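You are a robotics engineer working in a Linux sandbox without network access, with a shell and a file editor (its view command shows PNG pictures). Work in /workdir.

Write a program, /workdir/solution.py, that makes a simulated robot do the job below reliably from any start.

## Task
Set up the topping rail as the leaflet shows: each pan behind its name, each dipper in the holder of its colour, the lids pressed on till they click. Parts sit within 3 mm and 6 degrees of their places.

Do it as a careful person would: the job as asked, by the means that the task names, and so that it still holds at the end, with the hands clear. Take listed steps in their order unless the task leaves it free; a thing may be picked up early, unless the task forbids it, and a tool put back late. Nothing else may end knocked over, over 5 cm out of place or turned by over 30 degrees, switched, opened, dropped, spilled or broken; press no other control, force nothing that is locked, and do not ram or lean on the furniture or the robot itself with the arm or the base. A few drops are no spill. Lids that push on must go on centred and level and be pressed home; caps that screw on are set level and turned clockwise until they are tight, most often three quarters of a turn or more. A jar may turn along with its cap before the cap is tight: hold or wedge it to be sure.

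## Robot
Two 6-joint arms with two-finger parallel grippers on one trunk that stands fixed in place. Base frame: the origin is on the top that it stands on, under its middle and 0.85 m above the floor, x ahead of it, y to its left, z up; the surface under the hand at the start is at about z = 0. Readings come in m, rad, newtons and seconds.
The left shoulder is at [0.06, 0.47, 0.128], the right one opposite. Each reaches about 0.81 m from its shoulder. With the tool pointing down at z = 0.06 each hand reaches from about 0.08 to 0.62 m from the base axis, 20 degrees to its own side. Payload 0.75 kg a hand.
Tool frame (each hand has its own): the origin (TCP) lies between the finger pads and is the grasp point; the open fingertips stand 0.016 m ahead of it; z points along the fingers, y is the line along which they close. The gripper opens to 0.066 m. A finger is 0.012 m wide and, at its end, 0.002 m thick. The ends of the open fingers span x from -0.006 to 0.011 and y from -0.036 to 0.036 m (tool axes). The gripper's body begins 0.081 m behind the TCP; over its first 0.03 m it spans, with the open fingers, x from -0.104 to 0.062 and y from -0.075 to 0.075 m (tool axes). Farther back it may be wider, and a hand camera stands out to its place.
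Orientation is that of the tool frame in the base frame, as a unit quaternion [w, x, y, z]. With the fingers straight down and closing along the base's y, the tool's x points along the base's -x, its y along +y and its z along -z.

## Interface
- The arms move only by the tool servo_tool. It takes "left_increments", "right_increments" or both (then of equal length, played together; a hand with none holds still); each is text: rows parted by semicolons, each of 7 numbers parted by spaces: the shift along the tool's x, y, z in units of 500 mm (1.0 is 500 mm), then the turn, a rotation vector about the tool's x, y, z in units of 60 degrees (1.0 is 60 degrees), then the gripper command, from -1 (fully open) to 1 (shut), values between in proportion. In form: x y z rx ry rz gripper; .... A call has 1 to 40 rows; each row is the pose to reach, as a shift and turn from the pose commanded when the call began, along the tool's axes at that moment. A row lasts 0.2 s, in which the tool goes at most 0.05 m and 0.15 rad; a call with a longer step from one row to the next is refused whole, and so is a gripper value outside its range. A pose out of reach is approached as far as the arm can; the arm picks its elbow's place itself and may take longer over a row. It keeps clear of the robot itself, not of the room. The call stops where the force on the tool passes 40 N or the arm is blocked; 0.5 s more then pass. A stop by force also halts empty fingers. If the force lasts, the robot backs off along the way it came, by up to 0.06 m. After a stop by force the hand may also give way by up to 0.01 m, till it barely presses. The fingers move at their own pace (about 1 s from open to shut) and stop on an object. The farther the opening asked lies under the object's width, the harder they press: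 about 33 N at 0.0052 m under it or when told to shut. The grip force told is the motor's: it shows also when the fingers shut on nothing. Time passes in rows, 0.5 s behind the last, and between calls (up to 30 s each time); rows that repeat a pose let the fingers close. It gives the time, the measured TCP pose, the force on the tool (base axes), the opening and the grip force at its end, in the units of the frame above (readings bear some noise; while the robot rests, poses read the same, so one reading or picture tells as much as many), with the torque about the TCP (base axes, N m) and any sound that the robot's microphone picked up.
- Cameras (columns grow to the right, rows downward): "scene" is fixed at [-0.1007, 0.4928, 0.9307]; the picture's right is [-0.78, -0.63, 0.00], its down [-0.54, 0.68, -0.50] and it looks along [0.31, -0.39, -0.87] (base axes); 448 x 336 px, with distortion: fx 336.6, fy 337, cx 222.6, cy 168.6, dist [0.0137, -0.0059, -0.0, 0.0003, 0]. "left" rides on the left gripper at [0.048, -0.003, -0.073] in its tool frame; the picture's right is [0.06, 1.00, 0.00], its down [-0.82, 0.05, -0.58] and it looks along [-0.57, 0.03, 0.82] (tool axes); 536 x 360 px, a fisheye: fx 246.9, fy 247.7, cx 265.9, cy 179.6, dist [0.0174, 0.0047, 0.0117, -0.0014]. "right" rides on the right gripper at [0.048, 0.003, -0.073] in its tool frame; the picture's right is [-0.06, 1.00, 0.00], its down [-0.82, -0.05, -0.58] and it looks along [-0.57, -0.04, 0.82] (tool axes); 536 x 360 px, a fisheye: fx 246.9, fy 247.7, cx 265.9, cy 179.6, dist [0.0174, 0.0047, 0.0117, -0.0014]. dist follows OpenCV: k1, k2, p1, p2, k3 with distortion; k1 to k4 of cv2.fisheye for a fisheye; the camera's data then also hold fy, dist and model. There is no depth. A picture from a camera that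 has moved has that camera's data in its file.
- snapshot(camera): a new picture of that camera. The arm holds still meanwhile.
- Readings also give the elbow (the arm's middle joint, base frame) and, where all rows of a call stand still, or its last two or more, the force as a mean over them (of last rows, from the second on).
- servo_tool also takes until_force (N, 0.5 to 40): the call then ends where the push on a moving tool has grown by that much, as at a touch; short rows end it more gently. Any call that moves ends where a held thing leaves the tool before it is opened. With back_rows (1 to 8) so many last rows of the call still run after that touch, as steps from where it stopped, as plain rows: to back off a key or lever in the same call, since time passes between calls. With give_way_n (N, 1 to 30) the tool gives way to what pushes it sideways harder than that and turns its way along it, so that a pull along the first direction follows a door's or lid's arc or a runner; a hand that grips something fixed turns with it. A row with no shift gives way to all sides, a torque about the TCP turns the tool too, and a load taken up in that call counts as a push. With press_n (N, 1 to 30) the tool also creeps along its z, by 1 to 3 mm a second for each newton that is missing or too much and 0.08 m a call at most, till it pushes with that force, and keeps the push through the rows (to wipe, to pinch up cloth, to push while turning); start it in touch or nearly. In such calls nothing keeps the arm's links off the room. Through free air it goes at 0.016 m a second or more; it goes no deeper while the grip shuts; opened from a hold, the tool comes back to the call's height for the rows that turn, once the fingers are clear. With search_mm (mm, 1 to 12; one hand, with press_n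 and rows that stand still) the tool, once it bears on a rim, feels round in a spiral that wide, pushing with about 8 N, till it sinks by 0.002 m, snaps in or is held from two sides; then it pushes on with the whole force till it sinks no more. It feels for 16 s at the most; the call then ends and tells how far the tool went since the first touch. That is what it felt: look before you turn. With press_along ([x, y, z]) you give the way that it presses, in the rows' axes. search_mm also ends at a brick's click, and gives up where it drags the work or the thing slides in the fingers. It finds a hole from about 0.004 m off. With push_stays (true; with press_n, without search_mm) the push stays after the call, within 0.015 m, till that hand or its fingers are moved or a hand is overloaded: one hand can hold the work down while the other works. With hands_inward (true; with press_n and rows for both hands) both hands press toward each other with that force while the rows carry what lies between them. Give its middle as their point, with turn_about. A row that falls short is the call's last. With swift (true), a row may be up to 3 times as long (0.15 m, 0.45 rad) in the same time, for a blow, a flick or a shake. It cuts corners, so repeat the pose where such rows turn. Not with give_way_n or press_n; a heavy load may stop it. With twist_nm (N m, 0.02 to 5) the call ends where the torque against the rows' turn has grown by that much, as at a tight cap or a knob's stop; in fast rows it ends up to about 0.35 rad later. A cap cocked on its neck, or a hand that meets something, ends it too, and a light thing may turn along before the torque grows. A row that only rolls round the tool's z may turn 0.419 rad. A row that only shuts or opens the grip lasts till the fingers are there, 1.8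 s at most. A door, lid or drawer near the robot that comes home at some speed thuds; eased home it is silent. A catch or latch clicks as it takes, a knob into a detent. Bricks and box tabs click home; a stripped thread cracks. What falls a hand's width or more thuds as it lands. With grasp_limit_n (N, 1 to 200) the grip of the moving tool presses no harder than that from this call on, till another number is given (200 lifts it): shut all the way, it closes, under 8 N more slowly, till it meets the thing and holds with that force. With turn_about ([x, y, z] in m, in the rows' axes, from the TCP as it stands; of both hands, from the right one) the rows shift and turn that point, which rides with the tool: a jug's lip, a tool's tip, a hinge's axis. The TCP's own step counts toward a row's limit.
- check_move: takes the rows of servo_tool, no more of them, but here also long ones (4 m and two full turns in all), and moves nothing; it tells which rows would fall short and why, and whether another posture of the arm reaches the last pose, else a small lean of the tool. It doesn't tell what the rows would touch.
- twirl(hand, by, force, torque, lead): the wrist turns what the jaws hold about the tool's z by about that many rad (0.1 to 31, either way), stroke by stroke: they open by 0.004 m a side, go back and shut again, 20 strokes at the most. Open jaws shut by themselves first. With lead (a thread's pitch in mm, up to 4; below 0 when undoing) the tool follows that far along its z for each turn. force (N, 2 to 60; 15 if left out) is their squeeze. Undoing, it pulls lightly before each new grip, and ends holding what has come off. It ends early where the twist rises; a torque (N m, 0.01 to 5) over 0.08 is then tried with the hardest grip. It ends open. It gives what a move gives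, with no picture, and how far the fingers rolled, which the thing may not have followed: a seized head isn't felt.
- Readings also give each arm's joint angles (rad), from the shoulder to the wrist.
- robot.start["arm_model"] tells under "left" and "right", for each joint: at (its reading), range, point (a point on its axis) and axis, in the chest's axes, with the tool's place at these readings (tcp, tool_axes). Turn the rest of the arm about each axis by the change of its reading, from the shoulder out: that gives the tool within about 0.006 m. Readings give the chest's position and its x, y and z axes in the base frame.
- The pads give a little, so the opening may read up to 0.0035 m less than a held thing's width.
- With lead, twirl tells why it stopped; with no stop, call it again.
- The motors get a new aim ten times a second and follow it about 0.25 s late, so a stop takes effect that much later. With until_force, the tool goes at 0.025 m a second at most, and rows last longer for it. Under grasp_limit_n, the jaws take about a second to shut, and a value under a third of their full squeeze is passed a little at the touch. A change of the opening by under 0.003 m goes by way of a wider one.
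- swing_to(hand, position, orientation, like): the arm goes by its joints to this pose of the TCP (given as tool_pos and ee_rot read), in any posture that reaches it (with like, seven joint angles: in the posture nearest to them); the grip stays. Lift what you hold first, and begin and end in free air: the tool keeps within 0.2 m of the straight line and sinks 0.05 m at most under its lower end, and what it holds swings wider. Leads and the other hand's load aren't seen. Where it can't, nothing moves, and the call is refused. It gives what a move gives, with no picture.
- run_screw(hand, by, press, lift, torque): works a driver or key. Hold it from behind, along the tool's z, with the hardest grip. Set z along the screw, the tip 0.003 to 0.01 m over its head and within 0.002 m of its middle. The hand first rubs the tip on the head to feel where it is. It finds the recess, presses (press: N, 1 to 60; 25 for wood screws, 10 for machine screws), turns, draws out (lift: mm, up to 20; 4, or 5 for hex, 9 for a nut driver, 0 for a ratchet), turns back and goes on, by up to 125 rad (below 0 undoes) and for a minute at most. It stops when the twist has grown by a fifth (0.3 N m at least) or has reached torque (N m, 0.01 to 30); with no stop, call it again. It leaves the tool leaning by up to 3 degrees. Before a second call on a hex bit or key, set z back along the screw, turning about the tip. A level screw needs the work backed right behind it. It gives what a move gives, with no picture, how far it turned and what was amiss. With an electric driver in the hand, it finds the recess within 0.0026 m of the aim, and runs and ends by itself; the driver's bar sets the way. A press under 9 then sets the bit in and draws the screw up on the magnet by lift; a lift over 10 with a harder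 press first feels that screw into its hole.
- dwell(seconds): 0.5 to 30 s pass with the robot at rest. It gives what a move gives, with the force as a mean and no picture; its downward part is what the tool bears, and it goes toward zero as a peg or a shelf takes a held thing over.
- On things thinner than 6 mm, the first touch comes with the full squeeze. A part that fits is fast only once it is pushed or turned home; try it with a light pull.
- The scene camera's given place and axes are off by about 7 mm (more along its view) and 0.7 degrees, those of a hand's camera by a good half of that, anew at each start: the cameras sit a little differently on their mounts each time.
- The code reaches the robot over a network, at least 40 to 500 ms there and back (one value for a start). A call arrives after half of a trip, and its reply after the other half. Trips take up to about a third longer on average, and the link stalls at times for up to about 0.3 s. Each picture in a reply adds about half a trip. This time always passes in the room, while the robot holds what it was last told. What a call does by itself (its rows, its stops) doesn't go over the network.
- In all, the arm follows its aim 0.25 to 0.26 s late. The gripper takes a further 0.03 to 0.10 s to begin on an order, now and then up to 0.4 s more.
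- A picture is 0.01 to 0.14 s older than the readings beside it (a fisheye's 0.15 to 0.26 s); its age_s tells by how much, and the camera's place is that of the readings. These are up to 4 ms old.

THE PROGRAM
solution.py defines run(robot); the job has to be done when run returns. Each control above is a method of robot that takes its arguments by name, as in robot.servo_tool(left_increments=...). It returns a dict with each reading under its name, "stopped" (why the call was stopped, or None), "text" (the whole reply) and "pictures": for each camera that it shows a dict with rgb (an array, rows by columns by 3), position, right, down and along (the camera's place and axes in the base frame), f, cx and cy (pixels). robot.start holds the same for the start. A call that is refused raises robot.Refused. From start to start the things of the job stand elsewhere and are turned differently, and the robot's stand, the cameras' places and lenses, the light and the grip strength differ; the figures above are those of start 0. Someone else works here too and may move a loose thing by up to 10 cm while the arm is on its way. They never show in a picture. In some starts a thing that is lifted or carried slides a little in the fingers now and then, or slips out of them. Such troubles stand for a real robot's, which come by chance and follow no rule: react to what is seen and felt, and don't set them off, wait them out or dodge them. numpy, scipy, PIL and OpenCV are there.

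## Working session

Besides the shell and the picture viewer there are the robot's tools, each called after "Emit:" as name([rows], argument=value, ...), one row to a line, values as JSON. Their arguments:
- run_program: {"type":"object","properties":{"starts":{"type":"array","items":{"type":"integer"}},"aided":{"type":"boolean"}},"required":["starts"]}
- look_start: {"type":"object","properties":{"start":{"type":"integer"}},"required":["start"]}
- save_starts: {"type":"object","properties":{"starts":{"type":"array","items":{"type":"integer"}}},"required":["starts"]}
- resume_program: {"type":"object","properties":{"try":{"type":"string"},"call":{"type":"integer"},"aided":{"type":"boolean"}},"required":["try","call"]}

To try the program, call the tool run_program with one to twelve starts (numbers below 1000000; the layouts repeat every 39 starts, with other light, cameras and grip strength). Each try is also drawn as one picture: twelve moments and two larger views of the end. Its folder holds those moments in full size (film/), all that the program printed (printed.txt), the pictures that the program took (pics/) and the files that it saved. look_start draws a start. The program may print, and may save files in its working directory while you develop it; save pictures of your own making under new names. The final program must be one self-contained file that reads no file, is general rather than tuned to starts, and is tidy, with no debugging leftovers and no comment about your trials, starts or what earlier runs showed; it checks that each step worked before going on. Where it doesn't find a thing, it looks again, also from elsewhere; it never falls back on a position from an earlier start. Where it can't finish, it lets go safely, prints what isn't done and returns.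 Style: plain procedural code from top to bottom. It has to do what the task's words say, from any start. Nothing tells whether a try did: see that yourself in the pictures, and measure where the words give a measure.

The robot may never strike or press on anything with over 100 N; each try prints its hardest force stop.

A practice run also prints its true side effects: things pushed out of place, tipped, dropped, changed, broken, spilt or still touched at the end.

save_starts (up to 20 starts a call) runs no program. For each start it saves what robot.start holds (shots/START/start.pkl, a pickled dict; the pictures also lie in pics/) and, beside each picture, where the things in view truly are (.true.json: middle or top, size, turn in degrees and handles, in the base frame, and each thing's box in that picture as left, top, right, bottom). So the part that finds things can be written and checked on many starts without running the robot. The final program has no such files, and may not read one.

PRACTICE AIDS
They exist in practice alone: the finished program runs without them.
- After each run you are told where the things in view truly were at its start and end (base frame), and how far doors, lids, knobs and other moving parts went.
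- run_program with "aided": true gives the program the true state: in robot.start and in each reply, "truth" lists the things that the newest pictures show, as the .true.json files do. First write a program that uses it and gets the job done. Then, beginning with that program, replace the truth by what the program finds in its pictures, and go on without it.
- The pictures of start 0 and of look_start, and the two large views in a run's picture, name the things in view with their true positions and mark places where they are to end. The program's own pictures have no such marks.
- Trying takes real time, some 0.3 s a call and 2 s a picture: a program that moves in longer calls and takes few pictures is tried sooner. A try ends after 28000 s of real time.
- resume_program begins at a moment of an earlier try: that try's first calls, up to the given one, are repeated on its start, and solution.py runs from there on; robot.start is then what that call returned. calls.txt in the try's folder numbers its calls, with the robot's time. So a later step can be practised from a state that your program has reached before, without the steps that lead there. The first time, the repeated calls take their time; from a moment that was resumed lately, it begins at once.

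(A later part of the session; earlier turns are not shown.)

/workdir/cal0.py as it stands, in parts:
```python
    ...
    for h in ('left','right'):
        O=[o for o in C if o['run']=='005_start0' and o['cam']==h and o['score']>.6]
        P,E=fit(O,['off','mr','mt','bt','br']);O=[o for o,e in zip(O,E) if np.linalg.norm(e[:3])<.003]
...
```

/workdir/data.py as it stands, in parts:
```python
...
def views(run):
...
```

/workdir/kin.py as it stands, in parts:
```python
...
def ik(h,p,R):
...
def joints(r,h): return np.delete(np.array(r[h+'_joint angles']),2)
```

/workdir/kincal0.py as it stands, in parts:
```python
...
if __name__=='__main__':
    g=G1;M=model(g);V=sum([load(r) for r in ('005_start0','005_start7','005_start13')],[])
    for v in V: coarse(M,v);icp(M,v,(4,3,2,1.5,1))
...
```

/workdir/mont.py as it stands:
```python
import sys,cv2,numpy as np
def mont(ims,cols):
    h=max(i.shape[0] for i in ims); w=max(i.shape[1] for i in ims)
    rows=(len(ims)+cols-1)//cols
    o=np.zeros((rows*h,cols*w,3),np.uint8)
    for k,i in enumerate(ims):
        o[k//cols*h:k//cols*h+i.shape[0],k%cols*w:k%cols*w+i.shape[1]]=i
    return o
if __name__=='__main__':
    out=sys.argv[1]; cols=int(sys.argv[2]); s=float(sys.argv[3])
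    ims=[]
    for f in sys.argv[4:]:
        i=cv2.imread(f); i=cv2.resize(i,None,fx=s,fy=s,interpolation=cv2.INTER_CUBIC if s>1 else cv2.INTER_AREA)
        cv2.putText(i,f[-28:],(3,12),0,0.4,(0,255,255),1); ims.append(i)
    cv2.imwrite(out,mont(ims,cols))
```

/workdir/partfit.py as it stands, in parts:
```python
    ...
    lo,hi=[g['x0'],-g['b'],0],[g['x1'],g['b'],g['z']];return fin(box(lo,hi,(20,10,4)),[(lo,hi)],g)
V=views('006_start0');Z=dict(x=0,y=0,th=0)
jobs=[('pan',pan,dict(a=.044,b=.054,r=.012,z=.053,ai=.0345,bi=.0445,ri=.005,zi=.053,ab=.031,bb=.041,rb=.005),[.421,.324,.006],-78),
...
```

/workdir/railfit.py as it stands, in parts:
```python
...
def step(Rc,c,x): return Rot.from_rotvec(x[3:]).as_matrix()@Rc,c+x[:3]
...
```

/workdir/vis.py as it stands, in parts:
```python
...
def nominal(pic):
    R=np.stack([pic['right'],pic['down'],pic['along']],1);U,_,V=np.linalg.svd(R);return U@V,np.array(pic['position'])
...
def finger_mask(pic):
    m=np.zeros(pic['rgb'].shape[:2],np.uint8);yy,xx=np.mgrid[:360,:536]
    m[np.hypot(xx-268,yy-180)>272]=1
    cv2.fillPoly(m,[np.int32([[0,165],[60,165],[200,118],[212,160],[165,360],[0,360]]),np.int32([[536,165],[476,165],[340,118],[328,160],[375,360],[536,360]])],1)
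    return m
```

Emit:
run_program(starts=[40,41,42,46,58,60,67,74], aided=true)

```text
start 40: the program ran to its end; ended at 121 s after 70 calls; force stops 0; side effects: none; picture: runs/007_start40/film.png
truly, at the start (base frame, m): topping rail middle [0.326, 0.023, 0.043], turned 177.0 degrees; tapioca pan middle [0.388, 0.2, 0.033], turned -90.0 degrees; dipper middle [0.276, -0.254, 0.064], turned -88.0 degrees; mango jelly pan middle [0.239, 0.347, 0.033], turned -94.0 degrees; dipper middle [0.338, -0.252, 0.064], turned -88.0 degrees; red bean pan middle [0.394, 0.33, 0.033], turned -91.0 degrees; dipper middle [0.214, -0.257, 0.064], turned -88.0 degrees; ice pack middle [0.273, 0.21, 0.017], turned -92.0 degrees; support bar middle [0.29, -0.335, 0.013], turned 81.0 degrees; ice pack middle [0.115, 0.034, 0.011], turned 72.0 degrees; support bar middle [0.062, -0.278, 0.007], turned 54.0 degrees; pan lid middle [0.438, -0.299, 0.02], turned 74.0 degrees; pan lid middle [0.429, -0.423, 0.02], turned -88.0 degrees; pan lid middle [0.281, -0.431, 0.02], turned -167.0 degrees; right topping tray middle [0.338, -0.355, 0.005], turned -88.0 degrees; topping rail leaflet middle [0.616, 0.038, 0.133], turned -93.0 degrees
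truly, at the end (base frame, m): topping rail middle [0.326, 0.023, 0.043], turned 177.0 degrees; tapioca pan middle [0.388, 0.2, 0.033], turned -90.0 degrees; dipper middle [0.276, -0.254, 0.064], turned -88.0 degrees; mango jelly pan middle [0.239, 0.347, 0.033], turned -94.0 degrees; dipper middle [0.338, -0.252, 0.064], turned -88.0 degrees; red bean pan middle [0.394, 0.33, 0.033], turned -91.0 degrees; dipper middle [0.214, -0.257, 0.064], turned -88.0 degrees; ice pack middle [0.273, 0.21, 0.017], turned -92.0 degrees; support bar middle [0.29, -0.335, 0.013], turned 81.0 degrees; ice pack middle [0.115, 0.034, 0.011], turned 72.0 degrees; support bar middle [0.062, -0.278, 0.007], turned 54.0 degrees; pan lid middle [0.438, -0.299, 0.02], turned 74.0 degrees; pan lid middle [0.429, -0.423, 0.02], turned -88.0 degrees; pan lid middle [0.281, -0.431, 0.02], turned -167.0 degrees; right topping tray middle [0.338, -0.355, 0.005], turned -88.0 degrees; left topping tray middle [0.311, 0.274, 0.005], turned -92.0 degrees
truly, parts that move: middle bench drawer slides from 0 (shut) to 340 (open) mm: 0 at the start, 0 to 0 on the way, 0 at the end; pocket scale power key slides from 0 (shut) to 2 (open) mm: -0 at the start, -0 to -0 on the way, -0 at the end; coffee scale tare key slides from 0 (shut) to 2 (open) mm: -0 at the start, -0 to -0 on the way, -0 at the end; pocket scale tare key slides from 0 (shut) to 2 (open) mm: -0 at the start, -0 to -0 on the way, -0 at the end

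start 41: the program ran to its end; ended at 116 s after 71 calls; force stops 0; side effects: none; picture: runs/007_start41/film.png
truly, at the start (base frame, m): topping rail middle [0.35, 0.044, 0.043], turned -90.0 degrees; tapioca pan middle [0.456, 0.28, 0.033], turned -25.0 degrees; dipper middle [0.265, -0.15, 0.064], turned -92.0 degrees; mango jelly pan middle [0.28, 0.415, 0.033], turned -89.0 degrees; dipper middle [0.327, -0.152, 0.064], turned -92.0 degrees; red bean pan middle [0.435, 0.414, 0.033], turned -86.0 degrees; dipper middle [0.203, -0.148, 0.064], turned -92.0 degrees; ice pack middle [0.057, 0.29, 0.011], turned 103.0 degrees; support bar middle [0.576, -0.356, 0.007], turned -45.0 degrees; ice pack middle [0.112, 0.138, 0.011], turned -140.0 degrees; support bar middle [0.23, -0.261, 0.013], turned 95.0 degrees; pan lid middle [0.409, -0.209, 0.02], turned -92.0 degrees; pan lid middle [0.404, -0.33, 0.02], turned -92.0 degrees; pan lid middle [0.246, -0.333, 0.02], turned -92.0 degrees; left topping tray middle [0.358, 0.35, 0.005], turned -87.0 degrees; right topping tray middle [0.319, -0.255, 0.005], turned -92.0 degrees
truly, at the end (base frame, m): topping rail middle [0.35, 0.044, 0.043], turned -90.0 degrees; tapioca pan middle [0.456, 0.28, 0.033], turned -25.0 degrees; dipper middle [0.265, -0.15, 0.064], turned -92.0 degrees; mango jelly pan middle [0.28, 0.415, 0.033], turned -89.0 degrees; dipper middle [0.327, -0.152, 0.064], turned -92.0 degrees; red bean pan middle [0.435, 0.414, 0.033], turned -86.0 degrees; dipper middle [0.203, -0.148, 0.064], turned -92.0 degrees; ice pack middle [0.057, 0.29, 0.011], turned 103.0 degrees; support bar middle [0.576, -0.356, 0.007], turned -45.0 degrees; ice pack middle [0.112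, 0.138, 0.011], turned -140.0 degrees; support bar middle [0.23, -0.261, 0.013], turned 95.0 degrees; pan lid middle [0.409, -0.209, 0.02], turned -92.0 degrees; pan lid middle [0.404, -0.33, 0.02], turned -92.0 degrees; pan lid middle [0.246, -0.333, 0.02], turned -92.0 degrees; right topping tray middle [0.319, -0.255, 0.005], turned -92.0 degrees; left topping tray middle [0.358, 0.35, 0.005], turned -87.0 degrees
truly, parts that move: middle bench drawer slides from 0 (shut) to 340 (open) mm: 0 at the start, 0 to 0 on the way, 0 at the end; coffee scale power key slides from 0 (shut) to 2 (open) mm: -0 at the start, -0 to -0 on the way, -0 at the end; coffee scale tare key slides from 0 (shut) to 2 (open) mm: -0 at the start, -0 to -0 on the way, -0 at the end

start 42: the program ran to its end; ended at 113 s after 72 calls; force stops 0; side effects: none; picture: runs/007_start42/film.png
truly, at the start (base frame, m): topping rail middle [0.294, -0.111, 0.043], turned 90.0 degrees; tapioca pan middle [0.36, 0.123, 0.033], turned -95.0 degrees; dipper middle [0.237, -0.359, 0.064], turned -89.0 degrees; mango jelly pan middle [0.224, 0.281, 0.033], turned -99.0 degrees; dipper middle [0.299, -0.358, 0.064], turned -89.0 degrees; red bean pan middle [0.376, 0.252, 0.033], turned -96.0 degrees; dipper middle [0.175, -0.361, 0.064], turned -89.0 degrees; ice pack middle [0.247, 0.142, 0.017], turned -97.0 degrees; support bar middle [0.226, -0.418, 0.013], turned -89.0 degrees; ice pack middle [0.045, -0.152, 0.011], turned -56.0 degrees; support bar middle [0.227, -0.46, 0.013], turned -89.0 degrees; pan lid middle [0.384, -0.409, 0.02], turned -89.0 degrees; pan lid middle [0.387, -0.531, 0.02], turned -89.0 degrees; pan lid middle [0.229, -0.543, 0.02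], turned -89.0 degrees; water pitcher lid middle [0.566, 0.438, 0.288], turned -111.0 degrees; water pitcher middle [0.549, 0.444, 0.15], turned -111.0 degrees
truly, at the end (base frame, m): topping rail middle [0.294, -0.111, 0.043], turned 90.0 degrees; tapioca pan middle [0.36, 0.123, 0.033], turned -95.0 degrees; dipper middle [0.237, -0.359, 0.064], turned -89.0 degrees; mango jelly pan middle [0.224, 0.281, 0.033], turned -99.0 degrees; dipper middle [0.299, -0.358, 0.064], turned -89.0 degrees; red bean pan middle [0.376, 0.252, 0.033], turned -96.0 degrees; dipper middle [0.175, -0.361, 0.064], turned -89.0 degrees; ice pack middle [0.247, 0.142, 0.017], turned -97.0 degrees; support bar middle [0.226, -0.418, 0.013], turned -89.0 degrees; ice pack middle [0.045, -0.152, 0.011], turned -56.0 degrees; support bar middle [0.227, -0.46, 0.013], turned -89.0 degrees; pan lid middle [0.384, -0.409, 0.02], turned -89.0 degrees; pan lid middle [0.387, -0.531, 0.02], turned -89.0 degrees; pan lid middle [0.229, -0.543, 0.02], turned -89.0 degrees; water pitcher lid middle [0.566, 0.438, 0.288], turned -111.0 degrees; left topping tray middle [0.289, 0.202, 0.005], turned -97.0 degrees
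truly, parts that move: pocket scale tare key slides from 0 (shut) to 2 (open) mm: -0 at the start, -0 to -0 on the way, -0 at the end; pocket scale power key slides from 0 (shut) to 2 (open) mm: -0 at the start, -0 to -0 on the way, -0 at the end; coffee scale tare key slides from 0 (shut) to 2 (open) mm: -0 at the start, -0 to -0 on the way, -0 at the end

start 46: the program ran to its end; ended at 107 s after 73 calls; force stops 0; side effects: none; picture: runs/007_start46/film.png
truly, at the start (base frame, m): topping rail middle [0.3, -0.057, 0.043], turned -89.0 degrees; tapioca pan middle [0.447, 0.198, 0.033], turned -81.0 degrees; dipper middle [0.268, -0.257, 0.064], turned -89.0 degrees; mango jelly pan middle [0.276, 0.318, 0.033], turned -85.0 degrees; dipper middle [0.33, -0.256, 0.064], turned -89.0 degrees; red bean pan middle [0.431, 0.327, 0.033], turned -82.0 degrees; dipper middle [0.206, -0.258, 0.064], turned -89.0 degrees; ice pack middle [0.333, 0.189, 0.017], turned -83.0 degrees; support bar middle [0.474, -0.618, 0.007], turned 113.0 degrees; ice pack middle [0.255, 0.179, 0.017], turned -83.0 degrees; support bar middle [0.098, -0.125, 0.007], turned 123.0 degrees; pan lid middle [0.415, -0.307, 0.02], turned -89.0 degrees; pan lid middle [0.429, -0.439, 0.02], turned 101.0 degrees; pan lid middle [0.275, -0.422, 0.02], turned 137.0 degrees; left topping tray middle [0.359, 0.258, 0.005], turned -83.0 degrees; right topping tray middle [0.328, -0.359, 0.005], turned -89.0 degrees
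truly, at the end (base frame, m): topping rail middle [0.3, -0.057, 0.043], turned -89.0 degrees; tapioca pan middle [0.447, 0.198, 0.033], turned -81.0 degrees; dipper middle [0.268, -0.257, 0.064], turned -89.0 degrees; mango jelly pan middle [0.276, 0.318, 0.033], turned -85.0 degrees; dipper middle [0.33, -0.256, 0.064], turned -89.0 degrees; red bean pan middle [0.431, 0.327, 0.033], turned -82.0 degrees; dipper middle [0.206, -0.258, 0.064], turned -89.0 degrees; ice pack middle [0.333, 0.189, 0.017], turned -83.0 degrees; support bar middle [0.474, -0.618, 0.007], turned 113.0 degrees; ice pack middle [0.255, 0.179, 0.017], turned -83.0 degrees; support bar middle [0.098, -0.125, 0.007], turned 123.0 degrees; pan lid middle [0.415, -0.307, 0.02], turned -89.0 degrees; pan lid middle [0.429, -0.439, 0.02], turned 101.0 degrees; pan lid middle [0.275, -0.422, 0.02], turned 137.0 degrees; right topping tray middle [0.328, -0.359, 0.005], turned -89.0 degrees; left topping tray middle [0.359, 0.258, 0.005], turned -83.0 degrees
truly, parts that move: coffee scale tare key slides from 0 (shut) to 2 (open) mm: -0 at the start, -0 to -0 on the way, -0 at the end

start 58: the program ran to its end; ended at 114 s after 71 calls; force stops 0; side effects: none; picture: runs/007_start58/film.png
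truly, at the start (base frame, m): topping rail middle [0.324, 0.013, 0.043], turned 178.0 degrees; tapioca pan middle [0.44, 0.265, 0.033], turned -89.0 degrees; dipper middle [0.271, -0.183, 0.064], turned -102.0 degrees; mango jelly pan middle [0.286, 0.407, 0.033], turned -93.0 degrees; dipper middle [0.331, -0.196, 0.064], turned -102.0 degrees; red bean pan middle [0.441, 0.395, 0.033], turned -90.0 degrees; dipper middle [0.21, -0.171, 0.064], turned -102.0 degrees; ice pack middle [0.325, 0.271, 0.017], turned -91.0 degrees; support bar middle [0.614, -0.222, 0.007], turned 30.0 degrees; ice pack middle [0.072, 0.159, 0.011], turned -77.0 degrees; support bar middle [0.217, -0.271, 0.013], turned 64.0 degrees; pan lid middle [0.402, -0.266, 0.02], turned -102.0 degrees; pan lid middle [0.377, -0.385, 0.02], turned -102.0 degrees; pan lid middle [0.221, -0.36, 0.02], turned -102.0 degrees; right topping tray middle [0.306, -0.296, 0.005], turned -102.0 degrees; left topping tray middle [0.36, 0.336, 0.005], turned -91.0 degrees
truly, at the end (base frame, m): topping rail middle [0.324, 0.013, 0.043], turned 178.0 degrees; tapioca pan middle [0.44, 0.265, 0.033], turned -89.0 degrees; dipper middle [0.271, -0.183, 0.064], turned -102.0 degrees; mango jelly pan middle [0.286, 0.407, 0.033], turned -93.0 degrees; dipper middle [0.331, -0.196, 0.064], turned -102.0 degrees; red bean pan middle [0.441, 0.395, 0.033], turned -90.0 degrees; dipper middle [0.21, -0.171, 0.064], turned -102.0 degrees; ice pack middle [0.325, 0.271, 0.017], turned -91.0 degrees; support bar middle [0.614, -0.222, 0.007], turned 30.0 degrees; ice pack middle [0.072, 0.159, 0.011], turned -77.0 degrees; support bar middle [0.217, -0.271, 0.013], turned 64.0 degrees; pan lid middle [0.402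, -0.266, 0.02], turned -102.0 degrees; pan lid middle [0.377, -0.385, 0.02], turned -102.0 degrees; pan lid middle [0.221, -0.36, 0.02], turned -102.0 degrees; right topping tray middle [0.306, -0.296, 0.005], turned -102.0 degrees; left topping tray middle [0.36, 0.336, 0.005], turned -91.0 degrees
truly, parts that move: middle bench drawer slides from 0 (shut) to 340 (open) mm: 0 at the start, 0 to 0 on the way, 0 at the end; coffee scale tare key slides from 0 (shut) to 2 (open) mm: -0 at the start, -0 to -0 on the way, -0 at the end; coffee scale power key slides from 0 (shut) to 2 (open) mm: -0 at the start, -0 to -0 on the way, -0 at the end

start 60: the program ran to its end; ended at 99 s after 68 calls; force stops 0; side effects: none; picture: runs/007_start60/film.png
truly, at the start (base frame, m): topping rail middle [0.325, 0.048, 0.043], turned -92.0 degrees; tapioca pan middle [0.41, 0.275, 0.033], turned -94.0 degrees; dipper middle [0.286, -0.184, 0.064], turned -90.0 degrees; mango jelly pan middle [0.277, 0.444, 0.033], turned 17.0 degrees; dipper middle [0.348, -0.183, 0.064], turned -90.0 degrees; red bean pan middle [0.411, 0.408, 0.033], turned 77.0 degrees; dipper middle [0.224, -0.184, 0.064], turned -90.0 degrees; ice pack middle [0.284, 0.307, 0.017], turned -96.0 degrees; support bar middle [0.491, 0.046, 0.007], turned -160.0 degrees; ice pack middle [0.148, -0.036, 0.011], turned 52.0 degrees; support bar middle [0.113, -0.212, 0.007], turned 169.0 degrees; pan lid middle [0.433, -0.236, 0.02], turned -90.0 degrees; pan lid middle [0.433, -0.358, 0.02], turned -90.0 degrees; pan lid middle [0.258, -0.348, 0.02], turned 37.0 degrees; right topping tray middle [0.345, -0.286, 0.005], turned -90.0 degrees; left topping tray middle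 [0.326, 0.368, 0.005], turned -96.0 degrees
truly, at the end (base frame, m): topping rail middle [0.325, 0.048, 0.043], turned -92.0 degrees; tapioca pan middle [0.41, 0.275, 0.033], turned -94.0 degrees; dipper middle [0.286, -0.184, 0.064], turned -90.0 degrees; mango jelly pan middle [0.277, 0.444, 0.033], turned 17.0 degrees; dipper middle [0.348, -0.183, 0.064], turned -90.0 degrees; red bean pan middle [0.411, 0.408, 0.033], turned 77.0 degrees; dipper middle [0.224, -0.184, 0.064], turned -90.0 degrees; ice pack middle [0.284, 0.307, 0.017], turned -96.0 degrees; support bar middle [0.491, 0.046, 0.007], turned -160.0 degrees; ice pack middle [0.148, -0.036, 0.011], turned 52.0 degrees; support bar middle [0.113, -0.212, 0.007], turned 169.0 degrees; pan lid middle [0.433, -0.236, 0.02], turned -90.0 degrees; pan lid middle [0.433, -0.358, 0.02], turned -90.0 degrees; pan lid middle [0.258, -0.348, 0.02], turned 37.0 degrees; right topping tray middle [0.345, -0.286, 0.005], turned -90.0 degrees; left topping tray middle [0.326, 0.368, 0.005], turned -96.0 degrees
truly, parts that move: middle bench drawer slides from 0 (shut) to 340 (open) mm: 0 at the start, 0 to 0 on the way, 0 at the end; coffee scale power key slides from 0 (shut) to 2 (open) mm: -0 at the start, -0 to -0 on the way, -0 at the end; coffee scale tare key slides from 0 (shut) to 2 (open) mm: -0 at the start, -0 to -0 on the way, -0 at the end

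start 67: the program ran to its end; ended at 130 s after 71 calls; force stops 0; side effects: none; picture: runs/007_start67/film.png
truly, at the start (base frame, m): topping rail middle [0.266, -0.049, 0.043], turned -21.0 degrees; tapioca pan middle [0.399, 0.196, 0.033], turned -82.0 degrees; dipper middle [0.219, -0.312, 0.064], turned -87.0 degrees; mango jelly pan middle [0.231, 0.32, 0.033], turned -86.0 degrees; dipper middle [0.281, -0.308, 0.064], turned -87.0 degrees; red bean pan middle [0.387, 0.325, 0.033], turned -83.0 degrees; dipper middle [0.157, -0.316, 0.064], turned -87.0 degrees; ice pack middle [0.266, 0.225, 0.017], turned -176.0 degrees; support bar middle [0.211, -0.37, 0.013], turned -87.0 degrees; ice pack middle [0.036, 0.2, 0.011], turned 122.0 degrees; support bar middle [0.066, -0.345, 0.007], turned -95.0 degrees; pan lid middle [0.368, -0.356, 0.02], turned -87.0 degrees; pan lid middle [0.376, -0.478, 0.02], turned -87.0 degrees; pan lid middle [0.237, -0.48, 0.02], turned 41.0 degrees; topping rail leaflet middle [0.605, -0.058, 0.133], turned -93.0 degrees; left topping tray middle [0.313, 0.258, 0.005], turned -84.0 degrees
truly, at the end (base frame, m): topping rail middle [0.266, -0.049, 0.043], turned -21.0 degrees; tapioca pan middle [0.399, 0.196, 0.033], turned -82.0 degrees; dipper middle [0.219, -0.312, 0.064], turned -87.0 degrees; mango jelly pan middle [0.231, 0.32, 0.033], turned -86.0 degrees; dipper middle [0.281, -0.308, 0.064], turned -87.0 degrees; red bean pan middle [0.387, 0.325, 0.033], turned -83.0 degrees; dipper middle [0.157, -0.316, 0.064], turned -87.0 degrees; ice pack middle [0.266, 0.225, 0.017], turned -176.0 degrees; support bar middle [0.211, -0.37, 0.013], turned -87.0 degrees; ice pack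 middle [0.036, 0.2, 0.011], turned 122.0 degrees; support bar middle [0.066, -0.345, 0.007], turned -95.0 degrees; pan lid middle [0.368, -0.356, 0.02], turned -87.0 degrees; pan lid middle [0.376, -0.478, 0.02], turned -87.0 degrees; pan lid middle [0.237, -0.48, 0.02], turned 41.0 degrees; left topping tray middle [0.313, 0.258, 0.005], turned -84.0 degrees; right topping tray middle [0.284, -0.411, 0.005], turned -87.0 degrees
truly, parts that move: pocket scale power key slides from 0 (shut) to 2 (open) mm: -0 at the start, -0 to -0 on the way, -0 at the end; pocket scale tare key slides from 0 (shut) to 2 (open) mm: -0 at the start, -0 to -0 on the way, -0 at the end; coffee scale tare key slides from 0 (shut) to 2 (open) mm: -0 at the start, -0 to -0 on the way, -0 at the end

start 74: the program ran to its end; ended at 137 s after 75 calls; force stops 0; side effects: none; picture: runs/007_start74/film.png
truly, at the start (base frame, m): topping rail middle [0.343, 0.032, 0.043], turned -87.0 degrees; tapioca pan middle [0.433, 0.295, 0.033], turned -82.0 degrees; dipper middle [0.314, -0.166, 0.064], turned -90.0 degrees; mango jelly pan middle [0.249, 0.429, 0.033], turned 139.0 degrees; dipper middle [0.376, -0.166, 0.064], turned -90.0 degrees; red bean pan middle [0.42, 0.425, 0.033], turned -83.0 degrees; dipper middle [0.252, -0.167, 0.064], turned -90.0 degrees; ice pack middle [0.318, 0.288, 0.017], turned -84.0 degrees; support bar middle [0.51, -0.042, 0.007], turned 178.0 degrees; ice pack middle [0.14, 0.09, 0.011], turned -39.0 degrees; support bar middle [0.346, -0.512, 0.007], turned 55.0 degrees; pan lid middle [0.46, -0.218, 0.02], turned -90.0 degrees; pan lid middle [0.461, -0.34, 0.02], turned -90.0 degrees; pan lid middle [0.303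, -0.349, 0.02], turned -90.0 degrees; right topping tray middle [0.372, -0.269, 0.005], turned -90.0 degrees; left topping tray middle [0.346, 0.357, 0.005], turned -84.0 degrees
truly, at the end (base frame, m): topping rail middle [0.343, 0.032, 0.043], turned -87.0 degrees; tapioca pan middle [0.433, 0.295, 0.033], turned -82.0 degrees; dipper middle [0.314, -0.166, 0.064], turned -90.0 degrees; mango jelly pan middle [0.249, 0.429, 0.033], turned 139.0 degrees; dipper middle [0.376, -0.166, 0.064], turned -90.0 degrees; red bean pan middle [0.42, 0.425, 0.033], turned -83.0 degrees; dipper middle [0.252, -0.167, 0.064], turned -90.0 degrees; ice pack middle [0.318, 0.288, 0.017], turned -84.0 degrees; support bar middle [0.51, -0.042, 0.007], turned 178.0 degrees; ice pack middle [0.14, 0.09, 0.011], turned -39.0 degrees; support bar middle [0.346, -0.512, 0.007], turned 55.0 degrees; pan lid middle [0.46, -0.218, 0.02], turned -90.0 degrees; pan lid middle [0.461, -0.34, 0.02], turned -90.0 degrees; pan lid middle [0.303, -0.349, 0.02], turned -90.0 degrees; right topping tray middle [0.372, -0.269, 0.005], turned -90.0 degrees; left topping tray middle [0.346, 0.357, 0.005], turned -84.0 degrees
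truly, parts that move: middle bench drawer slides from 0 (shut) to 340 (open) mm: 0 at the start, 0 to 0 on the way, 0 at the end; coffee scale power key slides from 0 (shut) to 2 (open) mm: -0 at the start, -0 to -0 on the way, -0 at the end; coffee scale tare key slides from 0 (shut) to 2 (open) mm: -0 at the start, -0 to -0 on the way, -0 at the end; pocket scale tare key slides from 0 (shut) to 2 (open) mm: -0 at the start, -0 to -0 on the way, -0 at the end
```

```bash
cd /workdir
mkdir -p src; cat > src/a_base.py <<'E'
import cv2
import numpy as np
from scipy.spatial.transform import Rotation

HANDS = ("left", "right")
SIDE = {"left": 1.0, "right": -1.0}
UP = np.array([0.0, 0.0, 1.0])


# ---------------------------------------------------------------- poses (4 x 4 matrices)

def pose(place=(0.0, 0.0, 0.0), turn=None):
    T = np.eye(4)
    T[:3, 3] = place
    if turn is not None:
        T[:3, :3] = turn
    return T


def spin(axis, angle):
    """Rotation matrix about axis 0, 1 or 2."""
    c, s = np.cos(angle), np.sin(angle)
    i, j = (axis + 1) % 3, (axis + 2) % 3
    R = np.eye(3)
    R[i, i], R[i, j], R[j, i], R[j, j] = c, -s, s, c
    return R


def flat(x, y, z, yaw=0.0):
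    return pose((x, y, z), spin(2, yaw))


def inverse(T):
    return pose(-T[:3, :3].T @ T[:3, 3], T[:3, :3].T)


def carry(T, points):
    return np.asarray(points) @ T[:3, :3].T + T[:3, 3]


def nudged(T, step):
    """T shifted by step[:3] and turned about its own origin by step[3:], in the outer axes."""
    return pose(T[:3, 3] + step[:3], Rotation.from_rotvec(step[3:]).as_matrix() @ T[:3, :3])


def gap(A, B):
    """The step that takes B to A."""
    return np.r_[A[:3, 3] - B[:3, 3], Rotation.from_matrix(A[:3, :3] @ B[:3, :3].T).as_rotvec()]


def raised(T, height):
    return pose(T[:3, 3] + height * UP, T[:3, :3])


def yaw_of(T):
    return np.arctan2(T[1, 0] - T[0, 1], T[0, 0] + T[1, 1])


def tilt_of(T):
    return np.arccos(np.clip(T[2, 2], -1, 1))


def unit(v):
    return v / (np.linalg.norm(v, axis=-1, keepdims=True) + 1e-12)


def pointing(yaw, lean=0.0, bank=0.0):
    """Tool axes: fingers down, the camera facing along yaw, the fingers leaning that way by lean."""
    return spin(2, yaw) @ np.diag([-1.0, 1.0, -1.0]) @ spin(1, -lean) @ spin(0, bank)
E
cat > src/c_shapes.py <<'E'


# ---------------------------------------------------------------- shapes
# A shape's edges are rows of: point, direction, the normals of the two faces that meet there
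# (zero on see-through things), the edge's rounding, and 1 where it shows only as an outline.

def edge_rows(points, along, first=(0, 0, 0), second=(0, 0, 0), rounding=0.0, outline_only=0):
    n = len(points)
    vectors = [np.broadcast_to(np.asarray(v, float), (n, 3)) for v in (points, along, first, second)]
    return np.c_[np.hstack(vectors), np.full(n, rounding), np.full(n, outline_only)]


def line(a, b, step=0.004, **faces):
    a, b = np.array(a, float), np.array(b, float)
    n = max(2, int(round(np.linalg.norm(b - a) / step)))
    return edge_rows(a + (b - a) * (np.arange(n)[:, None] + 0.5) / n, unit(b - a), **faces)


def circle(x, y, z, radius, cap=0, wall=0, outline_only=0, n=24):
    """cap and wall give the signs of the flat face's and the round face's normals."""
    angle = (np.arange(n) + 0.5) * 2 * np.pi / n
    out = np.c_[np.cos(angle), np.sin(angle), np.zeros(n)]
    return edge_rows([x, y, z] + radius * out, np.cross(UP, out), cap * UP, wall * out, 0.0, outline_only)


def rounded_frame(a, b, radius, z, step=0.004):
    rows = []
    for k in range(4):
        R = spin(2, k * np.pi / 2)
        u, v = (a, b) if k % 2 == 0 else (b, a)
        rows.append(line(R @ [u, radius - v, z], R @ [u, v - radius, z], step))
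        rows.append(circle(*(R @ [u - radius, v - radius, z]), radius, n=12)[3 * k:3 * k + 3])
    return np.vstack(rows)


def box_edges(low, high, rounding=0.0, step=0.004, outline_only=0):
    ends, rows = (np.array(low) + rounding, np.array(high) - rounding), []
    for k in range(3):
        i, j = (k + 1) % 3, (k + 2) % 3
        for u in (0, 1):
            for v in (0, 1):
                a, b = ends[0].copy(), ends[1].copy()
                a[i] = b[i] = ends[u][i]
                a[j] = b[j] = ends[v][j]
                rows.append(line(a, b, step, first=np.eye(3)[i] * (2 * u - 1), second=np.eye(3)[j] * (2 * v - 1),
                                 rounding=rounding, outline_only=outline_only))
    return np.vstack(rows)
E
cat > src/d_see.py <<'E'


# ---------------------------------------------------------------- pictures

def to_pixels(view, camera, points):
    X = (points - camera[:3, 3]) @ camera[:3, :3]
    r = np.hypot(X[..., 0], X[..., 1]) + 1e-12
    angle = np.arctan2(r, X[..., 2])
    scale = angle * np.polyval(view["bend"], np.minimum(angle, 1.3) ** 2) / r
    return view["middle"] + view["focal"] * X[..., :2] * scale[..., None]


def look_up(image, pixels):
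    shape = pixels.shape[:-1]
    found = cv2.remap(image, pixels.reshape(shape[0], -1, 2).astype(np.float32), None, cv2.INTER_LINEAR)
    return found.reshape(shape + image.shape[2:])


def slopes_of(rgb):
    soft = cv2.GaussianBlur(16 * np.sqrt(rgb.astype(np.float32) + 8), (0, 0), 0.7)
    return cv2.Sobel(soft, cv2.CV_32F, 1, 0, scale=0.125), cv2.Sobel(soft, cv2.CV_32F, 0, 1, scale=0.125)


def shadowed(eye, points, solids):
    """Which points lie behind one of the boxes (pose, low corner, high corner), seen from eye."""
    hit = np.zeros(len(points), bool)
    for T, low, high in solids:
        start = (eye - T[:3, 3]) @ T[:3, :3]
        way = (points - eye) @ T[:3, :3] + 1e-12
        a, b = (np.array(low) + 4e-4 - start) / way, (np.array(high) - 4e-4 - start) / way
        enter, leave = np.minimum(a, b).max(1), np.maximum(a, b).min(1)
        hit |= (enter < leave) & (enter < 1) & (leave > 0)
    return hit


def solids_of(shape, T):
    return [(T, low, high) for low, high in shape["opaque"]]


def visible_edges(view, camera, shape, T, others=()):
    """The edge points that the view shows: places, pixels, pixel normals, pixels per metre, rows."""
    rows, eye = shape["edges"], camera[:3, 3]
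    points = carry(T, rows[:, :3])
    along, first, second = (rows[:, k:k + 3] @ T[:3, :3].T for k in (3, 6, 9))
    sight = unit(eye - points)
    front1, front2 = (first * sight).sum(1) >= 0, (second * sight).sum(1) >= 0
    outline = front1 != front2
    side = unit(np.cross(along, sight))
    side *= np.sign((side * (first + second)).sum(1))[:, None]
    points = points + rows[:, 12:13] * np.where(outline[:, None], side, unit(first + second))
    keep = (outline | front1 & (rows[:, 13] == 0)) & (np.abs((along * sight).sum(1)) < 0.96)
    pixels = to_pixels(view, camera, points)
    keep &= look_up(view["clear"], pixels[:, None])[:, 0] > 0.99
    keep &= ~shadowed(eye, points, solids_of(shape, T) + list(others))
    points, pixels, along = points[keep], pixels[keep], along[keep]
    motion = (to_pixels(view, camera, points[:, None] + 1e-5 * np.eye(3)) - pixels[:, None]) / 1e-5
    tangent = unit(np.einsum("ni,nij->nj", along, motion))
    normal = np.c_[tangent[:, 1], -tangent[:, 0]]
    return points, pixels, normal, np.einsum("nij,nj->ni", motion, normal), np.flatnonzero(keep)


def edge_peaks(view, pixels, normal, reach):
    """Offsets (pixels along the normal) and strengths of the strongest edges near each point."""
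    steps, count = np.arange(-reach, reach + 1), np.arange(len(pixels))[:, None]
    tangent = np.c_[-normal[:, 1], normal[:, 0]]
    grid = (pixels[:, None, None] + steps[None, :, None, None] * normal[:, None, None]
            + np.arange(-2, 3)[None, None, :, None] * tangent[:, None, None])
    slope = sum(look_up(view["slopes"][k], grid).mean(2) * normal[:, k, None, None] for k in (0, 1))
    slope = np.sqrt((slope ** 2).mean(2)) * (look_up(view["clear"], grid[:, :, 2]) > 0.5)
    inner = slope[:, 1:-1]
    peaks = np.where((inner > slope[:, :-2]) & (inner >= slope[:, 2:]), inner, 0)
    best = np.argsort(-peaks, 1)[:, :5]
    before, at, after = slope[count, best], slope[count, best + 1], slope[count, best + 2]
    shift = np.clip(0.5 * (before - after) / np.minimum(before - 2 * at + after, -1e-6), -0.5, 0.5)
    return steps[best + 1] + shift, np.maximum(peaks[count, best] - view["grain"], 0)


def matched(offsets, strengths, expected, spread):
    """The offset that each point is drawn to, and its weight (0 to 1)."""
    share = strengths / (strengths + 2) * np.exp(-0.5 * ((offsets - expected[:, None]) / spread) ** 2)
    total = share.sum(1) + 1e-9
    return (share * offsets).sum(1) / total, np.minimum(1, 1.3 * total / (total + 0.3))
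E
cat > ba.py <<'E'
# offline bundle adjustment: shapes' sizes, kinematic structure
import pickle,sys
for f in ('a_base','c_shapes','d_see'): exec(open(f'src/{f}.py').read())
import kin,data
from vis import nominal,finger_mask
from mont import mont
np.set_printoptions(precision=2,suppress=True,linewidth=200)
def rail_shape(g):
    L,Li,yb,ybi,yf,yfi,H,zl,yl,ry,ro,ri,rz,nw,zf,lip=[g[k] for k in 'L Li yb ybi yf yfi H zl yl ry ro ri rz nw zf lip'.split()];nx=.045;s5=.006;E=[]
    ln=lambda a,b,n:line(a,b,np.linalg.norm(np.subtract(a,b))/n)
    for y in (yb,yf): E.append(ln([-L,y,H],[L,y,H],44))
    for y in (ybi,yfi):
        for a,b in ((-Li,-nx-nw),(-nx+nw,nx-nw),(nx+nw,Li)): E.append(ln([a,y,H],[b,y,H],12))
        E.append(ln([-Li,y,zf],[Li,y,zf],20))
    for s in (-1,1):
        E+=[ln([s*L,yf,H],[s*L,yb,H],20),ln([s*Li,yfi,H],[s*Li,ybi,H],16),ln([s*L,yl,zl],[s*L,yf,zl],8),ln([s*L,yl,0],[s*L,yb,0],14),ln([s*Li,yfi,zf],[s*Li,ybi,zf],10),ln([s*L,yb,0],[s*L,yb,H],8),ln([s*L,yf,zl],[s*L,yf,H],8)]
        for a,b in ((ybi,yb-lip),(yfi,yf+lip)): E+=[ln([s*nx+k*nw,a,H],[s*nx+k*nw,b,H],2) for k in (-1,1)]+[ln([s*nx-nw,b,H],[s*nx+nw,b,H],3)]
    E+=[ln([-L,yl,zl],[L,yl,zl],30),ln([-L,yl,0],[L,yl,0],20),ln([-L,yb,0],[L,yb,0],20)]
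    for x in (-.09,0,.09): E+=[circle(x,ry,rz,ro,1,1,1),circle(x,ry,rz,ri,1,-1,1),circle(x,ry,zl,ro,-1,1,1),circle(x,ry,zl,ri,-1,-1,1)]
    return dict(edges=np.vstack(E),opaque=[([-L,yf,0],[L,yfi,H]),([-L,ybi,0],[L,yb,H]),([-L,yf,0],[-Li,yb,H]),([Li,yf,0],[L,yb,H]),([-L,yl,0],[L,yf,zl])])
def fixed(fn,g0):
    return fn
def rf(a,b,r,z,a0=.04,b0=.05):
    E=rounded_frame(a0,b0,.01,z);p=E[:,:2];s=np.sign(p);d=np.abs(p);c=np.array([a0-.01,b0-.01]);E[:,:2]=s*(np.minimum(d,c)/c*[a-r,b-r]+np.maximum(d-c,0)/.01*r);return E
def bx(lo,hi,rho,lo0,hi0,step=.004,oo=0):
    E=box_edges(lo0,hi0,0,step,oo);E[:,:3]=(E[:,:3]-lo0)/np.subtract(hi0,lo0)*(np.subtract(hi,lo)-2*rho)+lo+rho;E[:,12]=rho;return E
def pan_shape(g): return dict(edges=np.vstack([rf(g['a'],g['b'],g['r'],g['z']),rf(g['ac'],g['bc'],g['rc'],g['zc'])]),opaque=[])
def lid_shape(g):
    lo,hi=[-g['ha'],-g['hb'],g['hz0']],[g['ha'],g['hb'],g['hz']]
    return dict(edges=np.vstack([rf(g['a'],g['b'],g['r'],g['z']),rf(g['ao'],g['bo'],g['ro'],g['zo']),rf(g['ai'],g['bi'],g['ri'],g['zi']),bx(lo,hi,g['rho'],[-.006,-.02,.008],[.006,.02,.028],.003)]),opaque=[(np.add(lo,.001),np.add(hi,-.001))])
def dip_shape(g):
    lo,hi=[-g['ha'],g['h0'],g['z0']],[g['ha'],g['h1'],g['z1']]
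    return dict(edges=np.vstack([circle(0,0,g['zc'],g['r'],1,1),circle(0,0,0,g['rb'],-1,1,1),bx(lo,hi,g['rho'],[-.007,.014,.07],[.007,.023,.115],.003,1)]+[line([s*g['sa'],g['sy'],.035],[s*g['sa'],g['sy'],.068]) for s in (-1,1)]),opaque=[(np.add(lo,.001),np.add(hi,-.001)),([-.013,-.013,0],[.013,.013,.027])])
def ice_shape(g):
    lo,hi=[-g['a'],-g['b'],0],[g['a'],g['b'],g['z']];return dict(edges=bx(lo,hi,g['rho'],[-.054,-.027,0],[.054,.027,.022],.004,1),opaque=[(np.add(lo,.002),np.add(hi,-.002))])
def bar_shape(g):
    lo,hi=[-g['a'],-g['b'],0],[g['a'],g['b'],g['z']];return dict(edges=bx(lo,hi,g['rho'],[-.007,-.057,0],[.007,.057,.014],.003),opaque=[(np.add(lo,.0005),np.add(hi,-.0005))])
def tray_shape(g):
    lo,hi=[-g['a'],-g['b'],0],[g['a'],g['b'],g['z']];E=bx(lo,hi,g['rho'],[-.135,-.155,0],[.135,.155,.009],.006,1);d=np.abs(box_edges([-.135,-.155,0],[.135,.155,.009],0,.006)[:,:2]);return dict(edges=E[(d[:,0]<.12)|(d[:,1]<.14)],opaque=[(np.add(lo,.003),np.add(hi,-.003))])
FN=dict(rail=rail_shape,pan=pan_shape,lid=lid_shape,dip=dip_shape,ice=ice_shape,bar=bar_shape,tray=tray_shape)
GEO=dict(rail=dict(L=.1405,Li=.129,yb=.088,ybi=.0757,yf=-.0334,yfi=-.0213,H=.085,zl=.022,yl=-.088,ry=-.0603,ro=.024,ri=.021,rz=.034,nw=.0075,zf=.006,lip=.0033),
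 pan=dict(a=.044,b=.054,r=.0135,z=.052,ac=.032,bc=.042,rc=.005,zc=.03),lid=dict(a=.044,b=.054,r=.0135,z=.009,ao=.034,bo=.044,ro=.005,zo=.004,ai=.031,bi=.041,ri=.003,zi=.004,ha=.0065,hb=.0195,hz=.028,hz0=.009,rho=.0015),
 dip=dict(zc=.03,r=.019,rb=.0186,ha=.0075,h0=.014,h1=.023,z0=.072,z1=.115,sa=.006,sy=.018,rho=.0015),ice=dict(a=.054,b=.027,z=.022,rho=.003),bar=dict(a=.007,b=.057,z=.014,rho=.0003),tray=dict(a=.135,b=.155,z=.009,rho=.001))
def kind(n): return None if 'leaflet' in n or 'pitcher' in n else 'lid' if 'lid' in n else 'pan' if 'pan' in n else 'tray' if 'tray' in n else 'rail' if 'rail' in n else 'dip' if 'dip' in n else 'ice' if 'ice pack' in n else 'bar' if 'bar' in n else None
def true_pose(t):
    k=kind(t['name']);T=flat(t['centre'][0],t['centre'][1],t['foot_top_z'][0],np.radians(t['yaw']));return T@pose({'ice':(-.003,0,0),'dip':(0,-.002,0)}.get(k,(0,0,0)))
def mount(h):
    a=np.radians(35.1);return pose([.0479,-SIDE[h]*.003,-.073],spin(2,-SIDE[h]*.0605)@np.array([[0,1,0],[-np.cos(a),0,-np.sin(a)],[-np.sin(a),0,np.cos(a)]]).T)
def mkview(v):
    p=v['pic'];Rn,cn=nominal(p);T=pose(cn,Rn)@inverse(mount(v['cam']));k=p['dist']
    o=dict(hand=v['cam'],rgb=p['rgb'],bend=np.r_[k[::-1],1],middle=np.array([p['cx'],p['cy']]),focal=np.array([p['f'],p['fy']]),clear=(1-finger_mask(p)).astype(np.float32),q=kin.ik(v['cam'],T[:3,3],T[:3,:3]),nom=pose(cn,Rn),tag=v['tag'],qr=v['q'])
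    o['dir']=np.sign(v['q']-kin.joints(v['prev'],v['cam']));return o
def hot(o):
    s=slopes_of(o['rgb']);return {**o,'slopes':s,'grain':0.5*np.median(np.sqrt((s[0]**2).mean(2))[o['clear']>0])}
def load(runs):
    V=[];T={}
    for r in runs:
        for v in data.views(r):
            for t in v['truth'] or []:
                if kind(t['name']): T[(t['name'],tuple(np.round(np.array(t['centre'])*20+.123)))]=t
            if v['tag'] in('cal','scan','close','pan','pan2','ice','lid','dip','bar'): V.append(mkview(v))
    O=[]
    for t in T.values():
        if all(np.linalg.norm(true_pose(t)[:3,3]-o['T0'][:3,3])>.005 for o in O): O.append(dict(kind=kind(t['name']),name=t['name'],T=true_pose(t),T0=true_pose(t)))
    return [v for v in V if v['q'] is not None],O
def meas(v,cam,O,SH,sig):
    out=[]
    for k,o in enumerate(O):
        if np.linalg.norm(o['T'][:2,3]-cam[:2,3])>.45: continue
        oth=[s for p in O if p is not o and p['kind'] in(('rail','ice','dip') if o['kind']!='tray' else ('rail','ice')) and np.linalg.norm(p['T'][:2,3]-o['T'][:2,3])<.32 for s in solids_of(SH[p['kind']],p['T'])]
        X,uv,n,g,i=visible_edges(v,cam,SH[o['kind']],o['T'],oth)
        if len(X)>10: out.append((k,X,uv,n,g,i)+(edge_peaks(v,uv,n,int(2.5*sig+2)) if sig else ()))
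    return out
def fitcam(v,O,SH,sigs,coarse=False):
    cam=v['cam']
    if coarse:
        M=meas(v,cam,O,SH,0);X=np.vstack([m[1] for m in M])[::4];n=np.vstack([m[3] for m in M])[::4];B=[cv2.GaussianBlur(s,(0,0),2)*2 for s in v['slopes']];best=(-1,)
        for r in np.radians([-4,-2,0,2,4]):
            C=[cam@pose(turn=Rotation.from_rotvec([a,b,r]).as_matrix()) for a in np.radians(np.arange(-7,7.1,.7)) for b in np.radians(np.arange(-7,7.1,.7))]
            uv=np.array([to_pixels(v,c,X) for c in C]);s=look_up(B[0],uv)*n[:,:1]+look_up(B[1],uv)*n[:,1:];s=np.sqrt((s*s).mean(2));s=(s/(s+3)*look_up(v['clear'],uv)).mean(1)
            if s.max()>best[0]: best=(s.max(),C[s.argmax()])
        cam=best[1]
    for sig in sigs:
        M=meas(v,cam,O,SH,sig);X,g,D,S=[np.vstack([m[j] for m in M]) for j in (1,4,6,7)];J=-np.c_[g,np.cross(X-cam[:3,3],g)];x=np.zeros(6)
        for _ in range(6):
            d,w=matched(D,S,J@x,sig);A=J.T@(J*w[:,None]);x=np.linalg.solve(A/sig**2+np.diag([1/.005**2]*3+[1/.02**2]*3),J.T@(w*d)/sig**2)
        cam=nudged(cam,x)
    return cam,A,w.mean()
if __name__=='__main__':
    SH={k:FN[k](GEO[k]) for k in FN};D={}
    for name,runs in [(s,[f'007_start{s}']) for s in (40,41,42,46,58,60,67,74)]+[(0,['005_start0','006_start0']),(7,['005_start7']),(13,['005_start13'])]:
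        V,O=load(runs)
        for v in V: v['cam']=v['nom'];v['cam'],v['A'],v['score']=fitcam(hot(v),O,SH,(4,3,2,1.5,1),True)
        print(name,len(O),np.array([v['score'] for v in V]).round(2)[:30]);D[name]=(V,O)
    pickle.dump(D,open('ba0.pkl','wb'))
E
time python3 ba.py
```

```text
40 16 [0.83 0.8  0.77 0.82 0.84 0.84 0.88 0.83 0.83 0.69 0.78 0.85 0.63 0.86 0.86 0.82 0.87 0.88 0.86 0.87 0.81 0.86 0.83 0.81 0.81 0.77 0.86]
41 16 [0.84 0.77 0.76 0.85 0.82 0.86 0.84 0.84 0.83 0.66 0.75 0.7  0.87 0.83 0.89 0.86 0.88 0.89 0.87 0.85 0.87 0.85 0.83 0.84 0.87 0.83]
42 16 [0.86 0.8  0.78 0.78 0.81 0.8  0.81 0.84 0.63 0.83 0.84 0.78 0.83 0.82 0.83 0.87 0.85 0.86 0.82 0.8  0.82 0.8  0.79 0.81 0.84 0.81]
46 16 [0.85 0.78 0.82 0.84 0.84 0.82 0.81 0.84 0.8  0.81 0.8  0.75 0.84 0.89 0.87 0.87 0.9  0.88 0.84 0.86 0.86 0.89 0.84 0.87 0.83 0.85 0.89]
58 16 [0.82 0.73 0.79 0.83 0.8  0.84 0.77 0.83 0.77 0.79 0.79 0.78 0.87 0.82 0.83 0.88 0.87 0.86 0.86 0.86 0.85 0.82 0.8  0.8  0.82 0.83]
60 16 [0.82 0.82 0.7  0.84 0.84 0.88 0.87 0.82 0.82 0.8  0.7  0.64 0.86 0.83 0.85 0.85 0.85 0.86 0.84 0.86 0.85 0.78 0.77 0.82 0.8  0.8 ]
67 16 [0.8  0.77 0.76 0.84 0.85 0.77 0.8  0.83 0.78 0.66 0.76 0.81 0.84 0.82 0.85 0.89 0.87 0.84 0.83 0.81 0.83 0.79 0.79 0.83 0.85 0.79]
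74 16 [0.85 0.79 0.86 0.79 0.82 0.85 0.85 0.85 0.87 0.79 0.83 0.77 0.83 0.86 0.83 0.87 0.84 0.86 0.87 0.83 0.89 0.81 0.84 0.8  0.78 0.8  0.86]
0 16 [0.84 0.88 0.83 0.83 0.81 0.87 0.89 0.85 0.87 0.87 0.85 0.84 0.78 0.79 0.78 0.78 0.84 0.8  0.79 0.83 0.86 0.82 0.85 0.87 0.85 0.85 0.84 0.85 0.8  0.87]
7 16 [0.87 0.86 0.84 0.85 0.87 0.87 0.86 0.85 0.85 0.86 0.87 0.85 0.83 0.87 0.83 0.83 0.82 0.8  0.82 0.82 0.82 0.85 0.81 0.79 0.8  0.81 0.82 0.8  0.87 0.87]
13 16 [0.86 0.86 0.89 0.87 0.85 0.83 0.88 0.88 0.8  0.82 0.78 0.83 0.8  0.83 0.83 0.81 0.79 0.85 0.85 0.83 0.84 0.77 0.83 0.82 0.83 0.84 0.8  0.87 0.87 0.85]
real	1m32.337s
user	1m30.507s
sys	0m5.098s
```

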